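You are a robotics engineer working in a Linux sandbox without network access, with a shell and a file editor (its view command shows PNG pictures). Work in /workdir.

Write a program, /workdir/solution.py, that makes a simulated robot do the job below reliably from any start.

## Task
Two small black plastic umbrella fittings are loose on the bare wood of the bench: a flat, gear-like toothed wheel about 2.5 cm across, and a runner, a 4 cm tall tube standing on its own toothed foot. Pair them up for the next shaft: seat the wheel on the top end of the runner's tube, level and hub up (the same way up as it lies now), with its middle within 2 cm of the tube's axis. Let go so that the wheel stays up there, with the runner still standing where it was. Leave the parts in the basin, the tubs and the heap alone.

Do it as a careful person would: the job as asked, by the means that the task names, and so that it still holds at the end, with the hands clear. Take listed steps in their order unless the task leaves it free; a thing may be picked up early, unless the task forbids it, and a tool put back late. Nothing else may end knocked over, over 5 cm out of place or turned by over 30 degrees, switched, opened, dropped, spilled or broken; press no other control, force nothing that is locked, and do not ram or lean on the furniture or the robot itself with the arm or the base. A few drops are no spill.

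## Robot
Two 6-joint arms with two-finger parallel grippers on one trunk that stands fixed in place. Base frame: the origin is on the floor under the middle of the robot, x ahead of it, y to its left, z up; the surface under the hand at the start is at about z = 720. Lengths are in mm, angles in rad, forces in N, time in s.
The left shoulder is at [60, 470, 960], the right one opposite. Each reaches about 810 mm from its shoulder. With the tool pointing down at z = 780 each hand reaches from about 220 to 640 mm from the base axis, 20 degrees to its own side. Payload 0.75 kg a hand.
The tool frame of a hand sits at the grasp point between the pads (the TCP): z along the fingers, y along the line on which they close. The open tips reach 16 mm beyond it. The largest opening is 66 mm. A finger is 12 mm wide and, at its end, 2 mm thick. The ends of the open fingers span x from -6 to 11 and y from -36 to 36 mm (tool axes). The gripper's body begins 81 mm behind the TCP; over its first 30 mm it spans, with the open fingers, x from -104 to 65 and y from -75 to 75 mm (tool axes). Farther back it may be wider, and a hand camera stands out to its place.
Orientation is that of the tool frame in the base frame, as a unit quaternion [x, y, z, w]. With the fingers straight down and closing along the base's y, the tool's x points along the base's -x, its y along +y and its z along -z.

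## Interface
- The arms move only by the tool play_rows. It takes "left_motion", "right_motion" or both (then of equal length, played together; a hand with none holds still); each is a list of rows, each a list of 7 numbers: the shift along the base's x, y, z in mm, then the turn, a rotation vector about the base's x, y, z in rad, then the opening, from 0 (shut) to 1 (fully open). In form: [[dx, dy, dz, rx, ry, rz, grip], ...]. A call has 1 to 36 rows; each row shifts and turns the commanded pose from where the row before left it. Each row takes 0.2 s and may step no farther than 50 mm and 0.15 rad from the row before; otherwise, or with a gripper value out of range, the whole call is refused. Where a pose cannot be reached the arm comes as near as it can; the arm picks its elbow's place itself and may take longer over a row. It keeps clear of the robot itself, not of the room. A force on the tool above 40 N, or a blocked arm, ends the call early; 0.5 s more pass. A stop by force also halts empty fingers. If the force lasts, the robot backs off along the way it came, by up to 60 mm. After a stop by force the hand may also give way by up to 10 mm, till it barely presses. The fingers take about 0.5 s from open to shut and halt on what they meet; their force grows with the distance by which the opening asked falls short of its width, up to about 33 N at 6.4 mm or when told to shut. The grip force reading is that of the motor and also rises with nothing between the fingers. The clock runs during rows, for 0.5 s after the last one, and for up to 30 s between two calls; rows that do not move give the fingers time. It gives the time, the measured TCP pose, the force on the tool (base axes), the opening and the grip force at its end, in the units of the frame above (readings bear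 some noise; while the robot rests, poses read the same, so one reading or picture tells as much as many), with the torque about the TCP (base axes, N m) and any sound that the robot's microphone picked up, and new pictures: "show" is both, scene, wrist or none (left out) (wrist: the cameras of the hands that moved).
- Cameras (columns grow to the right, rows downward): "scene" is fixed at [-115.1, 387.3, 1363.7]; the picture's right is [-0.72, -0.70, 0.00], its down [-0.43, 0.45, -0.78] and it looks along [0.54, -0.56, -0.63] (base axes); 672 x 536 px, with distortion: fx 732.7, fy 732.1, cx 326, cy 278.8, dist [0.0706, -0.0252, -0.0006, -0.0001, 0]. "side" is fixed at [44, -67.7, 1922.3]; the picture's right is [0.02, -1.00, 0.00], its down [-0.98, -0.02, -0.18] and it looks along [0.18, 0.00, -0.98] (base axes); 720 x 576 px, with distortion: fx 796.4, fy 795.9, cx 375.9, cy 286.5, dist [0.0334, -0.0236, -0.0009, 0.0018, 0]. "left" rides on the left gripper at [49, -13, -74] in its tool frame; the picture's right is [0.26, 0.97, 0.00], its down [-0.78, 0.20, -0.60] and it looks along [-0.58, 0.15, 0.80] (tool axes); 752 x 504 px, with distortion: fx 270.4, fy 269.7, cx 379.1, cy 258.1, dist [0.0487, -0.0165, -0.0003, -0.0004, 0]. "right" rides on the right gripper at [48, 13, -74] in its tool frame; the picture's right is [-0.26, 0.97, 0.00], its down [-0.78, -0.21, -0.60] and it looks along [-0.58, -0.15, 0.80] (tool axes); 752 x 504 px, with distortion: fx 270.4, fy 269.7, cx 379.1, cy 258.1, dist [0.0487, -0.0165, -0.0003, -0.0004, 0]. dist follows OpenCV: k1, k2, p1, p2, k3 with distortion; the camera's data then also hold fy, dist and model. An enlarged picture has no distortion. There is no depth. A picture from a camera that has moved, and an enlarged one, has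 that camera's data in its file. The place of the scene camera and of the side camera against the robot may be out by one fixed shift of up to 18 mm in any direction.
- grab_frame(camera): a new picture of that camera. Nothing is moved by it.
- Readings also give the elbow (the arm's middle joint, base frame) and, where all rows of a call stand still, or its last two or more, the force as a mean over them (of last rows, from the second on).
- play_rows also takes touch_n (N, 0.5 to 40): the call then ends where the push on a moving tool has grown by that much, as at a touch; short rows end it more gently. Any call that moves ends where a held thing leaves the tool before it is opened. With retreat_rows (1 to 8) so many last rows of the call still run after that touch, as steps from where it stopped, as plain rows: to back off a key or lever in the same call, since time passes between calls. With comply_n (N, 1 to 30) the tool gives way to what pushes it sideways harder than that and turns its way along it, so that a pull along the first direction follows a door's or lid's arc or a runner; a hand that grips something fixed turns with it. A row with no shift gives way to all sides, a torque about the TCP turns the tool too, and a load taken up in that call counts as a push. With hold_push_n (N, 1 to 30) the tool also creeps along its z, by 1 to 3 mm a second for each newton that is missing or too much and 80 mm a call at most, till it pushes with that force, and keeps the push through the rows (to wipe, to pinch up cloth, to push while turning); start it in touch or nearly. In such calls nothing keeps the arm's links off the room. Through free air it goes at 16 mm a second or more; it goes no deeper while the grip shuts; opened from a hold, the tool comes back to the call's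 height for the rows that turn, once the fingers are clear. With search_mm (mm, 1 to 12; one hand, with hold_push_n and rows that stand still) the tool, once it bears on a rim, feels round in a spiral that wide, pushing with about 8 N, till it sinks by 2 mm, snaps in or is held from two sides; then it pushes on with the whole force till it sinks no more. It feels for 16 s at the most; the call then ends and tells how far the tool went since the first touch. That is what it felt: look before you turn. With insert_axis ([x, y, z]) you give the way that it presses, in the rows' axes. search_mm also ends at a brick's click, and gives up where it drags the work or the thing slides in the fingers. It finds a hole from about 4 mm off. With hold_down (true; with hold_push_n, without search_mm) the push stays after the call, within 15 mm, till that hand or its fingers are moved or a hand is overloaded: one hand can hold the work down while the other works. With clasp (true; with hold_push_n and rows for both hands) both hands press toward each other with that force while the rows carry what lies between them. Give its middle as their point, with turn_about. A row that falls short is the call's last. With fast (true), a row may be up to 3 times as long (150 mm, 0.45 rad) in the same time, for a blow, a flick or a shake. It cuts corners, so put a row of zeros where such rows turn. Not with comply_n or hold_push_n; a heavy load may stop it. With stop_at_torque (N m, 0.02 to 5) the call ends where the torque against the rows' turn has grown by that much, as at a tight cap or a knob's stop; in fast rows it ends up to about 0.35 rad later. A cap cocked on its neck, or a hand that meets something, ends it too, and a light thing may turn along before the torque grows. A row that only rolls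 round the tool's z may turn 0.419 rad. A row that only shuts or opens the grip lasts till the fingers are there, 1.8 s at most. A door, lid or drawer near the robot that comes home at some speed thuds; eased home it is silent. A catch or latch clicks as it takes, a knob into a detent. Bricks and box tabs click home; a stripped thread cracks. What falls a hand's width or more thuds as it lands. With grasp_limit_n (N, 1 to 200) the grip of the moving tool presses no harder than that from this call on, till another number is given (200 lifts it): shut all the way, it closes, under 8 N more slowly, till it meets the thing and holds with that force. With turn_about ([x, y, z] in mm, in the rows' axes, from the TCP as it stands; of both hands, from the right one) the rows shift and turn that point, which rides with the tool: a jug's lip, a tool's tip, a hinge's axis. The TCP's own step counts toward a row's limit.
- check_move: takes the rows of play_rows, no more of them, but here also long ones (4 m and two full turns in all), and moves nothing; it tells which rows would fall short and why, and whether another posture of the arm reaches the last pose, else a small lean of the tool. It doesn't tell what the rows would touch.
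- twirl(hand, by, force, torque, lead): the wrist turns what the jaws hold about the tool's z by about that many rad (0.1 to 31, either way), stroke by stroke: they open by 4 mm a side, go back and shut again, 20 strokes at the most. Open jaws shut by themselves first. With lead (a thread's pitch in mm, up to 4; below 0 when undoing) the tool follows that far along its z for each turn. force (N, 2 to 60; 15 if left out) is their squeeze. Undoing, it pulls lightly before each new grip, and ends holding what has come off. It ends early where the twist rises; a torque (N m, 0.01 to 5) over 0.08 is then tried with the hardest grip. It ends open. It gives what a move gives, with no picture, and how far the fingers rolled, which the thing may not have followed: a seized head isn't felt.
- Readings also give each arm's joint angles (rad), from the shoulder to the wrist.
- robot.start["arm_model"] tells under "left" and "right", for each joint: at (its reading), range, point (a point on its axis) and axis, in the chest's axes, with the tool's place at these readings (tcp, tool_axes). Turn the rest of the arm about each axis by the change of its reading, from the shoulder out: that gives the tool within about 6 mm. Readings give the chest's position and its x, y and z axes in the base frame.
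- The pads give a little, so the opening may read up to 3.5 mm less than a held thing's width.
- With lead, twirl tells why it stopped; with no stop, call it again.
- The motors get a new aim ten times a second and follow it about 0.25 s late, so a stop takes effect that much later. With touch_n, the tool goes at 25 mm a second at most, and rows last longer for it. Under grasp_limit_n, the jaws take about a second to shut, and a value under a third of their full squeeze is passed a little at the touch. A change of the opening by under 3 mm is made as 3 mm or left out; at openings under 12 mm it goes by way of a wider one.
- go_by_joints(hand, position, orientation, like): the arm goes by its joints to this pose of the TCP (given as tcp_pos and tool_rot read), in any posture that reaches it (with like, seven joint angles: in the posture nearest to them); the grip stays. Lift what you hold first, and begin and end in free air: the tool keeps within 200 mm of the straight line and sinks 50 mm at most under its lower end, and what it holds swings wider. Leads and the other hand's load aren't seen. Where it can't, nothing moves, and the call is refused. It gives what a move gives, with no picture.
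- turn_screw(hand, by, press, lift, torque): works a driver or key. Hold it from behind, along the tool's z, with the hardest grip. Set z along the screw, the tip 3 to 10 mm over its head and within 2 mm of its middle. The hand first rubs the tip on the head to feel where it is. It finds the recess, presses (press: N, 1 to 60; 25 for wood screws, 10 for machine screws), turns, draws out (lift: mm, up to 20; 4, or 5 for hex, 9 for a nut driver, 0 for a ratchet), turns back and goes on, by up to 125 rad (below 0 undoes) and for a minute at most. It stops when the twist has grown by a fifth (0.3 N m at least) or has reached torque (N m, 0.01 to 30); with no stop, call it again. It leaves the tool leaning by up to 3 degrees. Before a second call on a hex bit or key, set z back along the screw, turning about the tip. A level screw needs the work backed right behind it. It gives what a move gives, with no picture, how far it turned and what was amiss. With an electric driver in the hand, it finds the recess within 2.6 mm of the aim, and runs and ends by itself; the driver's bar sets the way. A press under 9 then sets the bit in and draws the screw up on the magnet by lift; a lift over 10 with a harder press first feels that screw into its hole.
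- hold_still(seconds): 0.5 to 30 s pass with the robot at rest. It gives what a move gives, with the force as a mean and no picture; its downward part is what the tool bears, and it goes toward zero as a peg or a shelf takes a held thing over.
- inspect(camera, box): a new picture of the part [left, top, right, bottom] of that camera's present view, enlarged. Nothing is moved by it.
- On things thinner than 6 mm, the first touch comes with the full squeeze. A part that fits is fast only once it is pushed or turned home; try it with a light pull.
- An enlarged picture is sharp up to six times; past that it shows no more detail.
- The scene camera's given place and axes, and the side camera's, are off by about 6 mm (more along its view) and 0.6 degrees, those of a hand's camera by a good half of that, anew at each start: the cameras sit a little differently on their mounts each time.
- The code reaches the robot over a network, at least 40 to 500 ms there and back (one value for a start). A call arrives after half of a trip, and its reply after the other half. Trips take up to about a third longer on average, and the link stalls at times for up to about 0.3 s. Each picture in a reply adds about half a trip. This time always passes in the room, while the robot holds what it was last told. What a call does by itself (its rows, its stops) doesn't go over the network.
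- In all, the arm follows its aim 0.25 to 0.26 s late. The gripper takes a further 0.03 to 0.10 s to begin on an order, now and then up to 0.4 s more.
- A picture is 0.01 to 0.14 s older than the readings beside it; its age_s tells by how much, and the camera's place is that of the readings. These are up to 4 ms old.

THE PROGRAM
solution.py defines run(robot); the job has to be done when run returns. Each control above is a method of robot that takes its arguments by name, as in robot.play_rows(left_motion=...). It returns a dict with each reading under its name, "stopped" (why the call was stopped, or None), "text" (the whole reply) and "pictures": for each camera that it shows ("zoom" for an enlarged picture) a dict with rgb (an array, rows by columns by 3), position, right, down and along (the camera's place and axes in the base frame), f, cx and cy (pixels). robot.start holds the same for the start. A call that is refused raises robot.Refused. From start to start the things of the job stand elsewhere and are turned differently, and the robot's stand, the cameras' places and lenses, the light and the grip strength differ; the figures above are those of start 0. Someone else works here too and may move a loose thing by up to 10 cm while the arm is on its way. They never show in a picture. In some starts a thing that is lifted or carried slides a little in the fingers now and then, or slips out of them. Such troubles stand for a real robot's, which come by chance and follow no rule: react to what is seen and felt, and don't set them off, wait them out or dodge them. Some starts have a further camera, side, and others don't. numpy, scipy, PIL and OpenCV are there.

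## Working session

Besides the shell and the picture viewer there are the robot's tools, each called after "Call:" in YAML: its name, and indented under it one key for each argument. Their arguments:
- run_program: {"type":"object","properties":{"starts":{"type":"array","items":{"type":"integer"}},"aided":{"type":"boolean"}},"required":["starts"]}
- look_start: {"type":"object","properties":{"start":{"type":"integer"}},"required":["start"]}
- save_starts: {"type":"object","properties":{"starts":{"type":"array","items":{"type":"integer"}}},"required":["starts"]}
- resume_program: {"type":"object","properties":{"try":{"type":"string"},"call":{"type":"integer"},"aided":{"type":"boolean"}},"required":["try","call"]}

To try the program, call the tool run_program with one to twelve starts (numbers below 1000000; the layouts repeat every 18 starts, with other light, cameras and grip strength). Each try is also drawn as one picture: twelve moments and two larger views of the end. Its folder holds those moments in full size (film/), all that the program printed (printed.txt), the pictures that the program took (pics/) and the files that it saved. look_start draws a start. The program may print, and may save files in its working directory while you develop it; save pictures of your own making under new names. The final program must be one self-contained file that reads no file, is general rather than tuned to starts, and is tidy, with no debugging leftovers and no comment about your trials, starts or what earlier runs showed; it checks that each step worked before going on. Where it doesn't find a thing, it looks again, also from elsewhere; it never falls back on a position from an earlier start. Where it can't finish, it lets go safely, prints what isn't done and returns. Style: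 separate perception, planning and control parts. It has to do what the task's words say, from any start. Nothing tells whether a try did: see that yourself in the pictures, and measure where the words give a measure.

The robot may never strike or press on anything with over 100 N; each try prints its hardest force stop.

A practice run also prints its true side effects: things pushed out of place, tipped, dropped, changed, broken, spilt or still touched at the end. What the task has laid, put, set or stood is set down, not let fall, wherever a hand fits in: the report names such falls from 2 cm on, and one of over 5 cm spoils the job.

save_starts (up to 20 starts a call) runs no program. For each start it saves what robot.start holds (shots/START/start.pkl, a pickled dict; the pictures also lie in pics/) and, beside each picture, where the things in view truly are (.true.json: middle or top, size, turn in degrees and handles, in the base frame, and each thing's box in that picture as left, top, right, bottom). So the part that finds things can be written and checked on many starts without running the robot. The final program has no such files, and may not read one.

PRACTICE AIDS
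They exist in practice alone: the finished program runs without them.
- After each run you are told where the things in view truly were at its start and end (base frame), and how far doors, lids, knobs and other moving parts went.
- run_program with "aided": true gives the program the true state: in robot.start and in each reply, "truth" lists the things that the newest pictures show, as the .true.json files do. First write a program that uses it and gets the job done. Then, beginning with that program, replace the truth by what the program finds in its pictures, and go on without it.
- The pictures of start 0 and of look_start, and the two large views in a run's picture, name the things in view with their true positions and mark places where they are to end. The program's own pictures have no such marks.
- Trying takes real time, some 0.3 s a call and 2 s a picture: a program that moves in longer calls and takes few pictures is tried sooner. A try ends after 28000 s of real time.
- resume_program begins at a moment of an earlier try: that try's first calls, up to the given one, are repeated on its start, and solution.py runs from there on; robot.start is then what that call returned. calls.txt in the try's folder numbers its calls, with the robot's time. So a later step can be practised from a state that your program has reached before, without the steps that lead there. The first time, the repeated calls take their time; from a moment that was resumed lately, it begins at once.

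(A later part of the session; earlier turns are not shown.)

```bash
cd /workdir; ls -la . src dev runs; cat src/a_head.py
```

```text
.:
total 40
drwxr-xr-x  8 agent agent 4096 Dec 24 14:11 .
drwxr-xr-x 22 root  root  4096 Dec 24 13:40 ..
drwxr-xr-x  2 agent agent 4096 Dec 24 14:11 dev
drwxr-xr-x  2 agent agent 4096 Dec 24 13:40 pics
drwxr-xr-x 11 agent agent 4096 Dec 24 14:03 runs
drwxr-xr-x 20 agent agent 4096 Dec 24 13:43 shots
-rw-r--r--  1 agent agent 4600 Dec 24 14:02 solution.py
drwxr-xr-x  2 agent agent 4096 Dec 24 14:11 src
drwxr-xr-x  3 agent agent 4096 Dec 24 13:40 start0

dev:
total 35708
drwxr-xr-x 2 agent agent    4096 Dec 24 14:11 .
drwxr-xr-x 8 agent agent    4096 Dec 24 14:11 ..
-rw-r--r-- 1 agent agent  931599 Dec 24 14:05 a.png
-rw-r--r-- 1 agent agent     793 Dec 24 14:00 an2.py
-rw-r--r-- 1 agent agent 2320868 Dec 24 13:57 b.png
-rw-r--r-- 1 agent agent    2459 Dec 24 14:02 cal.py
-rw-r--r-- 1 agent agent    3045 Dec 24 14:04 fing.py
-rw-r--r-- 1 agent agent 2299687 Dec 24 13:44 m_left_0.png
-rw-r--r-- 1 agent agent 2400300 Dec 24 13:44 m_left_1.png
-rw-r--r-- 1 agent agent 2248928 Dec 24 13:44 m_left_2.png
-rw-r--r-- 1 agent agent 2326429 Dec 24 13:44 m_right_0.png
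-rw-r--r-- 1 agent agent 2289665 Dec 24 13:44 m_right_1.png
-rw-r--r-- 1 agent agent 2347381 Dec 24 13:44 m_right_2.png
-rw-r--r-- 1 agent agent 2857076 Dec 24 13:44 m_scene_0.png
-rw-r--r-- 1 agent agent 3307364 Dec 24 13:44 m_scene_1.png
-rw-r--r-- 1 agent agent 3140662 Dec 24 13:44 m_scene_2.png
-rw-r--r-- 1 agent agent 2678538 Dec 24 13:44 m_side_0.png
-rw-r--r-- 1 agent agent 2651380 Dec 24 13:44 m_side_1.png
-rw-r--r-- 1 agent agent 2891691 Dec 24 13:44 m_side_2.png
-rw-r--r-- 1 agent agent     932 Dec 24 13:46 p1.py
-rw-r--r-- 1 agent agent    1069 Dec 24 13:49 p2.py
-rw-r--r-- 1 agent agent    1845 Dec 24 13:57 p3.py
-rw-r--r-- 1 agent agent    1374 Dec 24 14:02 p4.py
-rw-r--r-- 1 agent agent   11414 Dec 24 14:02 per.py
-rw-r--r-- 1 agent agent     706 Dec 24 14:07 plat.py
-rw-r--r-- 1 agent agent    3451 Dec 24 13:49 plib.py
-rw-r--r-- 1 agent agent    3226 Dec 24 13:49 plibq.py
-rw-r--r-- 1 agent agent     902 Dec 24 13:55 plot.py
-rw-r--r-- 1 agent agent  962420 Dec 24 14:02 runner.png
-rw-r--r-- 1 agent agent    1089 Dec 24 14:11 t_det.py
-rw-r--r-- 1 agent agent  808369 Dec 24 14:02 wheel.png

runs:
total 44
drwxr-xr-x 11 agent agent 4096 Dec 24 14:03 .
drwxr-xr-x  8 agent agent 4096 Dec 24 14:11 ..
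drwxr-xr-x  4 agent agent 4096 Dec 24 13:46 002_start3
drwxr-xr-x  4 agent agent 4096 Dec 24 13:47 003_start6
drwxr-xr-x  4 agent agent 4096 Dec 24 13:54 004_start15
drwxr-xr-x  4 agent agent 4096 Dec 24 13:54 004_start6
drwxr-xr-x  4 agent agent 4096 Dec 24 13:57 005_start10
drwxr-xr-x  4 agent agent 4096 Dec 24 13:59 006_start12
drwxr-xr-x  4 agent agent 4096 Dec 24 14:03 007_start13
drwxr-xr-x  4 agent agent 4096 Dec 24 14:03 007_start4
drwxr-xr-x  4 agent agent 4096 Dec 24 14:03 007_start8

src:
total 32
drwxr-xr-x 2 agent agent  4096 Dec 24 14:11 .
drwxr-xr-x 8 agent agent  4096 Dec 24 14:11 ..
-rw-r--r-- 1 agent agent  3311 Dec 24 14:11 a_head.py
-rw-r--r-- 1 agent agent 19592 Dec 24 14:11 b_perception.py
"""Seat the toothed wheel, level and hub up, on the top end of the runner's tube.

The fixed cameras tell roughly where the two fittings are. From there on the
working hand steers by its own camera: edge models of its fingers, the wheel
and the runner are fitted to enlarged pictures, which gives their relative
places however far the arm's own readings are out.

Lengths are in mm and angles in rad.
"""

from dataclasses import dataclass

import cv2
import numpy as np
from scipy.spatial.transform import Rotation

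BENCH_Z = 720.0
WORK_AREA = ((180.0, 720.0), (-440.0, 440.0))
SIDES = {"left": 1.0, "right": -1.0}
UP = np.array([0.0, 0.0, 1.0])


# ---------------------------------------------------------------------------
# Geometry
# ---------------------------------------------------------------------------

def unit(vectors):
    return vectors / (np.linalg.norm(vectors, axis=-1, keepdims=True) + 1e-12)


def turn(rotation_vector):
    return cv2.Rodrigues(np.asarray(rotation_vector, float))[0]


def turn_vector(rotation):
    return Rotation.from_matrix(rotation).as_rotvec()


def lean(axis):
    """The angle between an axis and straight up."""
    return float(np.arccos(np.clip(axis[2], -1.0, 1.0)))


def righting(axis):
    """The smallest rotation that turns an axis straight up."""
    return turn(unit(np.cross(axis, UP)) * lean(axis))


def ring(radius, z, angles):
    return np.c_[radius * np.cos(angles), radius * np.sin(angles), np.full(len(angles), z)]


def full_circle(count):
    return np.linspace(0.0, 2 * np.pi, count, endpoint=False)


def line_samples(start, end, count):
    """Evenly spread points on a line, and the line's direction at each."""
    shares = (np.arange(count) + 0.5) / count
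    return start + np.outer(shares, end - start), np.tile(unit(end - start), (count, 1))


def stacked(samples):
    return tuple(np.vstack(column) for column in zip(*samples))


class Pose:
    """A rigid placement."""

    def __init__(self, position, rotation=None):
        self.position = np.array(position, float)
        self.rotation = np.eye(3) if rotation is None else np.array(rotation, float)

    def __matmul__(self, other):
        return Pose(self.apply(other.position), self.rotation @ other.rotation)

    @property
    def axis(self):
        return self.rotation[:, 2]

    def apply(self, points):
        return self.position + np.asarray(points) @ self.rotation.T

    def inverse(self):
        return Pose(-self.rotation.T @ self.position, self.rotation.T)

    def shifted(self, shift):
        return Pose(self.position + shift, self.rotation)

    def turned(self, rotation, pivot):
        """This pose, rotated about a point given in its own frame."""
        new = rotation @ self.rotation
        return Pose(self.apply(pivot) - new @ pivot, new)

    def way_to(self, other, max_shift, max_turn):
        """Poses along the straight way to another one, in steps within the limits."""
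        shift = other.position - self.position
        swing = turn_vector(other.rotation @ self.rotation.T)
        count = int(np.ceil(max(np.linalg.norm(shift) / max_shift, np.linalg.norm(swing) / max_turn, 1.0)))
        return [Pose(self.position + shift * k / count, turn(swing * k / count) @ self.rotation)
                for k in range(1, count + 1)]
```

```bash
cd /workdir; cat src/b_perception.py
```

```text
# ---------------------------------------------------------------------------
# Perception: cameras, models of the things, and fitting one to the other
# ---------------------------------------------------------------------------

class View:
    """A picture with the camera that took it."""

    def __init__(self, rgb, pose, focal, centre, radial=(0.0, 0.0)):
        self.rgb, self.pose = rgb, pose
        self.focal, self.centre, self.radial = np.array(focal, float), np.array(centre, float), radial
        self.size = np.array(rgb.shape[1::-1])
        self.hidden = np.zeros(rgb.shape[:2], np.uint8)
        self._gradients = {}

    @classmethod
    def of(cls, picture):
        axes = np.array([picture[name] for name in ("right", "down", "along")], float).T
        pose = Pose(picture["position"], Rotation.from_matrix(axes).as_matrix())
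        focal = (picture["f"], picture.get("fy", picture["f"]))
        radial = (0.0, 0.0) if picture.get("dist") is None else tuple(picture["dist"][:2])
        return cls(picture["rgb"], pose, focal, (picture["cx"], picture["cy"]), radial)

    def reduced(self, factor):
        resize = dict(dsize=None, fx=factor, fy=factor, interpolation=cv2.INTER_AREA)
        view = View(cv2.resize(self.rgb, **resize), self.pose, self.focal * factor,
                    (self.centre + 0.5) * factor - 0.5, self.radial)
        view.hidden = cv2.resize(self.hidden, **resize)
        return view

    def depth(self, points):
        return (np.asarray(points) - self.pose.position) @ self.pose.axis

    def scale(self, point):
        """Pixels per mm at a point."""
        return self.focal[0] / max(self.depth(point), 20.0)

    def _stretch(self, xy):
        r2 = np.minimum((xy ** 2).sum(-1, keepdims=True), 3.0)
        return 1 + self.radial[0] * r2 + self.radial[1] * r2 ** 2

    def project(self, points):
        local = (np.asarray(points) - self.pose.position) @ self.pose.rotation
        xy = local[..., :2] / np.maximum(local[..., 2:], 5.0)
        return self.centre + self.focal * xy * self._stretch(xy)

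    def ray(self, pixel):
        xy = seen = (np.asarray(pixel, float) - self.centre) / self.focal
        for _ in range(6):
            xy = seen / self._stretch(xy)
        return unit(self.pose.rotation @ np.append(xy, 1.0))

    def slide_to_level(self, point, z):
        """The point at height z that looks the same from here as the given one."""
        ray = point - self.pose.position
        return self.pose.position + ray * (z - self.pose.position[2]) / min(ray[2], -1.0)

    def sample(self, image, pixels):
        """An image's values at a 2-D array of pixels; zero outside it."""
        pixels = pixels.astype(np.float32)
        return cv2.remap(image, pixels[..., 0], pixels[..., 1], cv2.INTER_LINEAR)

    def shows(self, points):
        """Which points are inside the picture and not behind something known."""
        pixels = self.project(points)
        inside = np.all((pixels > 2) & (pixels < self.size - 3), axis=-1)
        column, row = np.moveaxis(np.clip(pixels, 0, self.size - 1).astype(int), -1, 0)
        return inside & (self.hidden[row, column] == 0)

    def silhouette(self, solids):
        """How much of each pixel the convex solids (given by their corners) cover."""
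        mask = np.zeros(self.rgb.shape[:2], np.uint8)
        for corners in solids:
            hull = cv2.convexHull(np.round(self.project(corners) * 16).astype(np.int32))
            cv2.fillConvexPoly(mask, hull, 255, cv2.LINE_AA, 4)
        return mask

    def hide(self, solids):
        """Mark what the solids cover, with a small margin, as not to be looked at."""
        size = 2 * int(np.ceil(0.6 * self.scale(solids[0][0]))) + 1
        self.hidden |= cv2.dilate(self.silhouette(solids), np.ones((size, size), np.uint8))

    def woodness(self):
        """High on the bright, warm wood and low on black plastic, even where that gleams."""
        red, blue = self.rgb[..., 0].astype(np.float32), self.rgb[..., 2].astype(np.float32)
        return np.maximum(red - blue, 0.0) + 0.25 * red

    def edge_strength(self, pixels, normals, offsets, blur):
        """The contrast across each normal, at the given offsets along it."""
        if blur not in self._gradients:
            tone = np.log(cv2.GaussianBlur(self.rgb[..., ::2].astype(np.float32), (0, 0), blur) + 20.0)
            slopes = [cv2.Sobel(tone, cv2.CV_32F, 1, 0), cv2.Sobel(tone, cv2.CV_32F, 0, 1)]
            self._gradients[blur] = np.dstack(slopes) * blur / 8
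        slope = self.sample(self._gradients[blur], pixels[:, None] + normals[:, None] * offsets[:, None])
        nx, ny = normals[:, None, :1], normals[:, None, 1:]
        across = np.linalg.norm(slope[..., :2] * nx + slope[..., 2:] * ny, axis=-1)
        along = np.linalg.norm(slope[..., :2] * ny - slope[..., 2:] * nx, axis=-1)
        return np.maximum(across - along - 0.005, 0.0)


class Fitting:
    """A bored body of revolution with eight grooved teeth; its origin is under its middle.

    body and tooth are profiles of (radius, height), from the bottom up.
    """

    PITCH = np.pi / 4
    SIGHT_STEPS = np.r_[0.4:6.0:0.4, 6.0:46.0:1.0]

    def __init__(self, name, bore, slot, body, tooth):
        self.name, self.bore, self.slot = name, bore, slot
        self.body, self.tooth = np.array(body, float), np.array(tooth, float)
        self.height, self.radius = self.body[-1, 1], self.tooth[:, 0].max()
        self.middle = UP * self.height / 2
        angles = full_circle(56)
        rims = [(ring(r, z, angles), ring(1.0, 0.0, angles + np.pi / 2))
                for r, z in (*self.body, (bore, 0.0), (bore, self.height))]
        points, directions = self._tooth_edges()
        spins = [turn(UP * angle) for angle in full_circle(8)]
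        self._fixed_edges = stacked(rims + [(points @ spin.T, directions @ spin.T) for spin in spins])

    def _tooth_edges(self):
        samples = []
        for r, z in self.tooth[1:]:
            flank = np.arcsin(self.slot / 2 / r)
            angles = flank + (self.PITCH - 2 * flank) * np.linspace(0.08, 0.92, 7)
            samples.append((ring(r, z, angles), ring(1.0, 0.0, angles + np.pi / 2)))
        for y in (-self.slot / 2, self.slot / 2):
            corners = np.array([(np.sqrt(r * r - y * y), y, z) for r, z in self.tooth])
            for k in range(len(corners) - 1):
                samples.append(line_samples(corners[k], corners[k + 1], 5 if k in (0, len(corners) - 2) else 2))
        return stacked(samples)

    def _contour_edges(self, eye):
        """The lines along which the round body turns away from the eye."""
        samples = []
        for (r0, z0), (r1, z1) in zip(self.body, self.body[1:]):
            cosine = (r0 + (r1 - r0) / (z1 - z0) * (eye[2] - z0)) / (np.hypot(eye[0], eye[1]) + 1e-6)
            if abs(cosine) < 1:
                angles = np.arctan2(eye[1], eye[0]) + np.array([-1, 1]) * np.arccos(cosine)
                for start, end in zip(ring(r0, z0, angles), ring(r1, z1, angles)):
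                    samples.append(line_samples(start, end, int(np.ceil(1.2 * (z1 - z0)))))
        return samples

    def _contains(self, points, margin=0.15):
        x, y, z = np.moveaxis(points, -1, 0)
        r = np.hypot(x, y)
        off_slot = r * np.abs(np.sin((np.arctan2(y, x) + self.PITCH / 2) % self.PITCH - self.PITCH / 2))
        body = np.interp(z, self.body[:, 1], self.body[:, 0])
        tooth = np.minimum(*(np.interp(z + dz, self.tooth[:, 1], self.tooth[:, 0], left=0, right=0)
                             for dz in (-margin, margin)))
        reach = np.where(off_slot > self.slot / 2 + margin, np.maximum(body, tooth), body)
        return (z > margin) & (z < self.height - margin) & (r > self.bore + margin) & (r < reach - margin)

    def edges(self, eye):
        """Points on the edges that can be seen from the eye, and the edges' directions."""
        points, directions = stacked([self._fixed_edges] + self._contour_edges(eye))
        sight_lines = points[:, None] + unit(eye - points)[:, None] * self.SIGHT_STEPS[:, None]
        seen = ~self._contains(sight_lines).any(axis=1)
        return points[seen], directions[seen]

    def solids(self, pose):
        angles = full_circle(20)
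        pieces = [*zip(self.body, self.body[1:]), ((0.96 * self.radius, self.tooth[0, 1]),
                                                   (0.96 * self.radius, self.tooth[-2, 1]))]
        return [pose.apply(np.vstack([ring(*lower, angles), ring(*upper, angles)])) for lower, upper in pieces]


WHEEL = Fitting(
    "wheel", bore=4.58, slot=3.08,
    body=[(7.09, 0.0), (7.09, 12.9)],
    tooth=[(7.09, 0.65), (11.9, 0.66), (11.9, 2.42), (7.5, 2.43),
           (7.5, 4.65), (11.9, 4.66), (11.9, 7.86), (7.09, 8.3)])
RUNNER = Fitting(
    "runner", bore=4.53, slot=3.04,
    body=[(7.02, 0.0), (7.02, 27.36), (5.53, 30.92), (5.53, 39.35), (7.02, 41.63), (6.68, 43.45)],
    tooth=[(7.02, 0.76), (11.28, 0.77), (11.28, 3.61), (7.3, 3.62),
           (7.3, 5.86), (11.28, 5.87), (11.28, 8.86), (7.02, 9.28)])


class Fingers:
    """The two wedge-shaped fingers at some opening, in the tool's frame."""

    middle = np.array([3.1, 0.0, 16.0])
    HALF_TIP = 4.8

    def __init__(self, opening):
        self.opening = opening

    def section(self, side, back):
        """A finger's corners this far behind its end: inner rear, inner front, outer front, outer rear."""
        rear = self.middle[0] - self.HALF_TIP - 0.385 * back
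        front = self.middle[0] + self.HALF_TIP + 0.194 * back
        inner = side * (self.opening / 2 + 0.111 * back)
        outer = side * (self.opening / 2 + min(1.73 + 0.463 * back, 30.0))
        z = self.middle[2] - back
        return np.array([(rear, inner, z), (front, inner, z), (front, outer, z), (rear, outer, z)])

    def edges(self, eye):
        samples = []
        for side in (-1, 1):
            end, base = self.section(side, 0.0), self.section(side, 18.0)
            samples += [line_samples(a, b, 30) for a, b in ((end[0], end[1]), (end[0], base[0]), (end[2], base[2]))]
        return stacked(samples)

    def solids(self, pose):
        return [pose.apply(np.vstack([self.section(side, 0.0), self.section(side, 55.0)])) for side in (-1, 1)]


@dataclass
class Fit:
    """A model's pose in a view, and how well its edges lie on the picture's (0 to 1)."""
    pose: Pose
    quality: float


def placed_edges(view, model, pose):
    points, directions = model.edges(pose.inverse().apply(view.pose.position))
    shown = view.shows(pose.apply(points))
    return points[shown], directions[shown]


def match_edges(view, points, directions, spread):
    """Look for the picture's edge beside each model point, within about spread mm.

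    Gives the points' pixels, the normals there, how many mm along the normal
    the edge lies, and a weight from 0 to 1.
    """
    scale = view.scale(points.mean(axis=0))
    pixels = view.project(points)
    tangents = (view.project(points + 0.2 * directions) - pixels) / (0.2 * scale)
    normals = unit(tangents[:, ::-1] * (1, -1))
    width = max(spread * scale, 1.2)
    offsets = np.linspace(-2.5, 2.5, 21) * width
    strength = view.edge_strength(pixels, normals, offsets, 1.2 if width < 5 else 2.4)
    votes = strength ** 2 * np.exp(-0.5 * (offsets / width) ** 2)
    shifts = votes @ offsets / (votes.sum(axis=1) + 1e-9)
    peak = np.sqrt(votes.max(axis=1))
    length = np.minimum(np.linalg.norm(tangents, axis=1), 1.0)
    return pixels, normals, shifts / scale, length * peak / (peak + 0.04) / (1 + (shifts / width) ** 2)


def edge_support(view, edges, pose, spread):
    points, directions = edges
    return match_edges(view, pose.apply(points), directions @ pose.rotation.T, spread)[3].mean()


def fit_edges(view, model, guess, lean_doubt, spreads=(0.8, 0.5, 0.3, 0.2, 0.12)):
    """Move a model until its edges lie on the picture's; its axis is held to the guess within lean_doubt."""
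    pose = guess
    for spread in spreads:
        points, directions = placed_edges(view, model, pose)
        if len(points) < 60:
            return Fit(guess, 0.0)
        for _ in range(5):
            placed, middle = pose.apply(points), pose.apply(model.middle)
            pixels, normals, shifts, weights = match_edges(view, placed, directions @ pose.rotation.T, spread)
            by_shift = np.stack([((view.project(placed + 0.05 * e) - pixels) * normals).sum(axis=1)
                                 for e in np.eye(3)], axis=1) / (0.05 * view.scale(middle))
            jacobian = np.c_[by_shift, np.cross(placed - middle, by_shift)]
            weighted = jacobian * weights[:, None] / (4 * spread) ** 2
            normal = weighted.T @ jacobian + np.diag([1e-3] * 3 + [1.0] * 3)
            pull = weighted.T @ shifts
            normal[3:, 3:] += (np.eye(3) - np.outer(pose.axis, pose.axis)) / lean_doubt ** 2
            pull[3:] += np.cross(pose.axis, guess.axis) / lean_doubt ** 2
            step = 1.4 * np.linalg.solve(normal, pull)
            pose = pose.turned(turn(step[3:]), model.middle).shifted(step[:3])
    return Fit(pose, float(weights.mean()))


def best_spin(view, fitting, pose):
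    """The pose, turned about its own axis so that the teeth match the picture."""
    def support(option):
        edges = placed_edges(view, fitting, option)
        return edge_support(view, edges, option, 0.4) if len(edges[0]) else 0.0

    spins = np.linspace(0.0, fitting.PITCH, 9, endpoint=False)
    return max((pose @ Pose((0, 0, 0), turn(UP * spin)) for spin in spins), key=support)


def best_shifts(view, model, pose, reach, count):
    """The few poses, shifted across the line of sight by up to reach, that edges support best."""
    edges = placed_edges(view, model, pose)
    if not len(edges[0]):
        return [pose]
    across, steps = view.pose.rotation[:, :2], np.arange(-reach, reach + 0.1, 1.5)
    options = [pose.shifted(across @ (a, b)) for a in steps for b in steps]
    return sorted(options, key=lambda option: -edge_support(view, edges, option, 0.8))[:count]


def match_outline(view, fitting, guess, reach, depth_factors):
    """Slide a fitting's dark outline over the wood around a guess; the quality is the correlation."""
    middle = guess.apply(fitting.middle)
    small = view.reduced(min(1.0, 2.0 / view.scale(middle)))
    wood, valid = small.woodness(), (small.hidden == 0).astype(np.float32)
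    best = Fit(guess, 0.0)
    for factor in depth_factors:
        centre = small.pose.position + (middle - small.pose.position) * factor
        pixel, scale = small.project(centre), small.scale(centre)
        side = 2 * int(45 * scale)
        stencil = View(np.zeros((side, side, 3), np.uint8), small.pose, small.focal,
                       small.centre + side // 2 - pixel, small.radial)
        outline = stencil.silhouette(fitting.solids(guess.shifted(centre - middle)))
        size = 2 * int(np.ceil(4 * scale)) + 1
        window = cv2.dilate(outline, cv2.getStructuringElement(cv2.MORPH_ELLIPSE, (size, size))) > 0
        window, bright = window.astype(np.float32), 1 - outline.astype(np.float32) / 255
        span = int(reach * scale)
        grid = np.arange(side + 2 * span) - span - side // 2
        patch = pixel + np.stack(np.meshgrid(grid, grid), axis=-1)
        tone, seen = small.sample(wood, patch), small.sample(valid, patch)

        def mean(image, template):
            return cv2.matchTemplate(image * seen, template * window, cv2.TM_CCORR) / area

        area = cv2.matchTemplate(seen, window, cv2.TM_CCORR) + 1e-3
        m_tone, m_bright = mean(tone, 1.0), mean(1.0, bright)
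        variance = (mean(tone ** 2, 1.0) - m_tone ** 2 + 25.0) * (mean(1.0, bright ** 2) - m_bright ** 2 + 0.005)
        score = (mean(tone, bright) - m_tone * m_bright) / np.sqrt(np.maximum(variance, 1e-3))
        score *= np.minimum(area / (0.6 * window.sum()), 1.0)
        _, quality, _, corner = cv2.minMaxLoc(score)
        if quality > best.quality:
            ray = small.ray(pixel + np.array(corner) - span)
            found = small.pose.position + ray * small.depth(centre) / (ray @ small.pose.axis)
            best = Fit(guess.shifted(found - middle), quality)
    return best


def find_fitting(view, fitting, guess, reach, lean_doubt):
    """Fit a fitting that lies on the wood within reach of a guess, at any spin."""
    rough = match_outline(view, fitting, guess, reach, (0.8, 0.87, 0.93, 1.0, 1.07, 1.15, 1.25))
    if rough.quality < 0.4:
        return Fit(guess, 0.0)
    rough = match_outline(view, fitting, rough.pose, 4.0, (0.95, 0.975, 1.0, 1.025, 1.05))
    return fit_edges(view, fitting, best_spin(view, fitting, rough.pose), lean_doubt)


class BenchMap:
    """A view of the bench, laid flat: 1 on bare wood, less on anything else."""

    CELL = 2.0

    def __init__(self, view, z):
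        xs, ys = (np.arange(low - 40, high + 40, self.CELL) for low, high in WORK_AREA)
        self.points = np.stack(np.meshgrid(xs, ys, [z], indexing="ij"), axis=-1)[:, :, 0]
        self.seen = view.shows(self.points)
        wood = view.sample(view.woodness(), view.project(self.points))
        self.wood = wood / (np.percentile(wood[self.seen], 80) + 1.0) if self.seen.any() else wood

    def _mean(self, image, inner, outer):
        grid = np.arange(-np.ceil(outer / self.CELL), np.ceil(outer / self.CELL) + 1) * self.CELL
        radius = np.hypot(*np.meshgrid(grid, grid))
        kernel = ((radius >= inner) & (radius <= outer)).astype(np.float32)
        return cv2.filter2D(image.astype(np.float32), -1, kernel / kernel.sum(), borderType=cv2.BORDER_CONSTANT)

    def dark_spots(self, count):
        """Places where something black of the fittings' size lies with bare wood around it."""
        around = self._mean(self.wood * self.seen, 16, 28) / np.maximum(self._mean(self.seen, 16, 28), 0.5)
        contrast = np.where(self.seen, np.minimum(around, 1.0) - self._mean(self.wood, 0, 9), 0.0).astype(np.float32)
        peaks = (contrast == cv2.dilate(contrast, np.ones((11, 11), np.uint8))) & (contrast > 0.2) & (around > 0.4)
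        return self.points[peaks][np.argsort(-contrast[peaks])[:count]]

    def bare_places(self, radius):
        """Places with nothing but wood within the radius."""
        return self.points[self._mean((self.wood > 0.5) & self.seen, 0, radius) > 0.998]


def likely_places(view, fitting, depth_factors):
    """Places on the bench where the view seems to show this fitting, the likeliest first."""
    fits = []
    for spot in BenchMap(view, BENCH_Z + 5).dark_spots(14):
        fit = match_outline(view, fitting, Pose((spot[0], spot[1], BENCH_Z)), 12.0, depth_factors)
        if fit.quality > 0.55:
            fits.append(fit)
    places = []
    for fit in sorted(fits, key=lambda fit: -fit.quality):
        place = view.slide_to_level(fit.pose.position, BENCH_Z)
        if all(np.linalg.norm(place - other) > 10 for other in places):
            places.append(place)
    return places


def clutter_around(view, fitting, pose):
    """Offsets from a fitting to the spots of the bench close by that aren't bare wood."""
    offsets = np.vstack([ring(radius, 0.0, full_circle(72)) for radius in np.arange(15.0, 31.0, 1.5)])
    pixels = view.project(pose.position + offsets)[None]
    wood = view.sample(cv2.blur(view.woodness(), (3, 3)), pixels)[0]
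    own = view.sample(cv2.dilate(view.silhouette(fitting.solids(pose)), np.ones((9, 9), np.uint8)), pixels)[0]
    free = view.shows(pose.position + offsets) & (own == 0)
    return offsets[free & (wood < 0.45 * np.percentile(wood, 70))]
```

```bash
cd /workdir; cat dev/plib.py; cat dev/p4.py; cat dev/t_det.py
```

```text
import numpy as np, pickle, cv2
from scipy.spatial.transform import Rotation as Rot
np.set_printoptions(precision=2, suppress=True, linewidth=200)

def project(p, X):
    d = np.asarray(X,float)-p['position']
    x, y = (d@p['right'])/(d@p['along']), (d@p['down'])/(d@p['along'])
    k = p.get('dist')
    if k is not None:
        r2 = x*x+y*y; s = 1+k[0]*r2+k[1]*r2*r2; x, y = x*s, y*s
    return np.array([p['cx']+p['f']*x, p['cy']+p['f']*y])

def tool_rot(heading, tilt):
    base = Rot.from_quat([0,1,0,0])
    return Rot.from_rotvec([0,0,heading])*Rot.from_rotvec([0,-tilt,0])*base

class Arm:
    def __init__(s, robot, h):
        s.r, s.h = robot, h
        s.last = robot.start
        s.p = np.array(robot.start[h+'_tcp_pos']); s.R = Rot.from_quat(robot.start[h+'_tool_rot']); s.g = 1.0
    def meas(s):
        return np.array(s.last[s.h+'_tcp_pos']), Rot.from_quat(s.last[s.h+'_tool_rot'])
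    def go(s, p, R=None, g=None, step=30, hold=0, **kw):
        R = s.R if R is None else R; g = s.g if g is None else g
        dp = np.array(p,float)-s.p; dr = (R*s.R.inv()).as_rotvec()
        n = int(max(1, np.ceil(np.linalg.norm(dp)/step), np.ceil(np.linalg.norm(dr)/0.12)))
        rows = [[*(dp/n).tolist(), *(dr/n).tolist(), g]]*n + [[0,0,0,0,0,0,g]]*hold
        s.last = s.r.play_rows(**{s.h+'_motion': rows}, **kw)
        s.p, s.R, s.g = np.array(p,float), R, g
        m, Rm = s.meas()
        print('t %.1f'%s.last['time_s'], 'cmd', s.p, 'err', m-s.p, 'rot', np.degrees((Rm*s.R.inv()).as_rotvec()), 'F', s.last[s.h+'_ft_force'], 'w', s.last[s.h+'_gripper_width'], s.last[s.h+'_grasp_force'], s.last['stopped'])
        return s.last

def zoom(robot, cam, pic, X, half=None):
    H, W = pic['rgb'].shape[:2]
    u = project(pic, X)
    w = W/12 if half is None else half; h = w*H/W
    l = int(np.clip(u[0]-w, 0, W-2*w-1)); t = int(np.clip(u[1]-h, 0, H-2*h-1))
    return robot.inspect(camera=cam, box=[l, t, int(l+2*w), int(t+2*h)])

def truth(s):
    tr = s['truth']
    W = [np.array(t['centre']) for t in tr if 'notch' in t['name']]
    R = [np.array(t['centre']) for t in tr if 'runner' in t['name']]
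    return (W[0] if W else None), (R[0] if R else None)

class Kin:
    def __init__(s, start, h):
        m = start['arm_model'][h]; idx=[0,1,3,4,5,6]
        s.idx=idx
        o = np.array(start['chest position']); A = np.array(start['chest axes']).T
        s.q0 = np.array(m['at'])[idx]; s.pt = np.array(m['point'])[idx]@A.T+o; s.ax = np.array(m['axis'])[idx]@A.T
        s.ax /= np.linalg.norm(s.ax,axis=1)[:,None]
        s.p0 = A@np.array(m['tcp'])+o; s.R0 = Rot.from_matrix(A@np.array(m['tool_axes']).T)
        s.rng = np.array(m['range'])[idx]
    def fk(s,q):
        R=np.eye(3); t=np.zeros(3); P=[];X=[]
        for i in range(6):
            P.append(R@s.pt[i]+t); X.append(R@s.ax[i])
            Ri=Rot.from_rotvec(s.ax[i]*(q[i]-s.q0[i])).as_matrix()
            t=t+R@(s.pt[i]-Ri@s.pt[i]); R=R@Ri
        p=R@s.p0+t
        J=np.array([np.r_[np.cross(X[i],p-P[i]),X[i]] for i in range(6)]).T
        return p, Rot.from_matrix(R)*s.R0, J
    def ik(s,p,R,q):
        q=np.array(q,float)
        for _ in range(50):
            pp,RR,J=s.fk(q)
            e=np.r_[p-pp,200*(R*RR.inv()).as_rotvec()]
            if np.abs(e).max()<1e-3: break
            J=J*np.array([1,1,1,200,200,200])[:,None]
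            d=np.linalg.solve(J.T@J+1.0*np.eye(6),J.T@e)
            q+=d*min(1,0.3/np.abs(d).max())
        return q
def zoom_px(robot, cam, u, w, W=752, H=504):
    h = w*H/W
    l = int(np.clip(u[0]-w, 0, W-2*w-1)); t = int(np.clip(u[1]-h, 0, H-2*h-1))
    return robot.inspect(camera=cam, box=[l, t, int(l+2*w), int(t+2*h)])

def run(robot):
    s = robot.start
    W, R = truth(s)
    out = []
    for cam in ['scene','side']:
        for X,name in ((W,'wheel'),(R,'runner')):
            out.append(dict(name=name,X=X,zoom=zoom(robot, cam, s['pictures'][cam], X)['pictures']['zoom']))
    for h, sg in (('left',1),('right',-1)):
        a = Arm(robot,h); home=(a.p.copy(),a.R)
        sh = np.array([60,470.*sg]); X=np.array([370,130.*sg+10,810])
        hd = np.arctan2(*(X[:2]-sh)[::-1])
        a.go(X, tool_rot(hd,0))
        for g in (1,0.65,0.36):
            r=a.go(X, g=g, hold=3, show='wrist')
            p=r['pictures'][h]; tip=np.array(r[h+'_tcp_pos'])+Rot.from_quat(r[h+'_tool_rot']).apply([0,0,5])
            z=zoom_px(robot,h,project(p,tip),135)
            out.append(dict(name='fingers',h=h,full=p,zoom=z['pictures']['zoom'],tcp=r[h+'_tcp_pos'],rot=r[h+'_tool_rot'],w=r[h+'_gripper_width']))
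        for cam in ['scene']:
            out.append(dict(name='outside',h=h,zoom=zoom(robot, cam, s['pictures'][cam], tip)['pictures']['zoom'],tcp=r[h+'_tcp_pos'],rot=r[h+'_tool_rot'],w=r[h+'_gripper_width']))
        a.go(*home)
    pickle.dump(out, open('probe.pkl','wb'))
import pickle,json,time,sys
exec(open('src/a_head.py').read()+open('src/b_perception.py').read())
np.set_printoptions(precision=1,suppress=True,linewidth=200)
_mo=match_outline
for i in map(int,sys.argv[1:]):
    s=pickle.load(open(f'shots/{i}/start.pkl','rb'))
    th=json.load(open(f'shots/{i}/pics/000_scene.true.json'))['things']
    T={'wheel':[t for t in th if 'notch' in t['name']][0]['centre'],'runner':[t for t in th if 'runner' in t['name']][0]['centre']}
    line=f'{i:3d}'; t0=time.time()
    for cam in ['scene','side']:
        if cam not in s['pictures']: continue
        v=View.of(s['pictures'][cam])
        for f in (WHEEL,RUNNER):
            pl=likely_places(v,f,(1.0,)); o='runner' if f is WHEEL else 'wheel'
            d=[np.linalg.norm((p-T[f.name])[:2]) for p in pl]; d2=[np.linalg.norm((p-T[o])[:2]) for p in pl]
            q=[match_outline(v,f,Pose(p),3,(1,)).quality for p in pl]
            line+=f' | {cam[:2]} {f.name[0]} '+' '.join(('[%.0f]'%a if a<30 else 'o' if b<40 else 'x')+'%.2f'%c for a,b,c in zip(d,d2,q))
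    print(line,'%.1fs'%(time.time()-t0))
```

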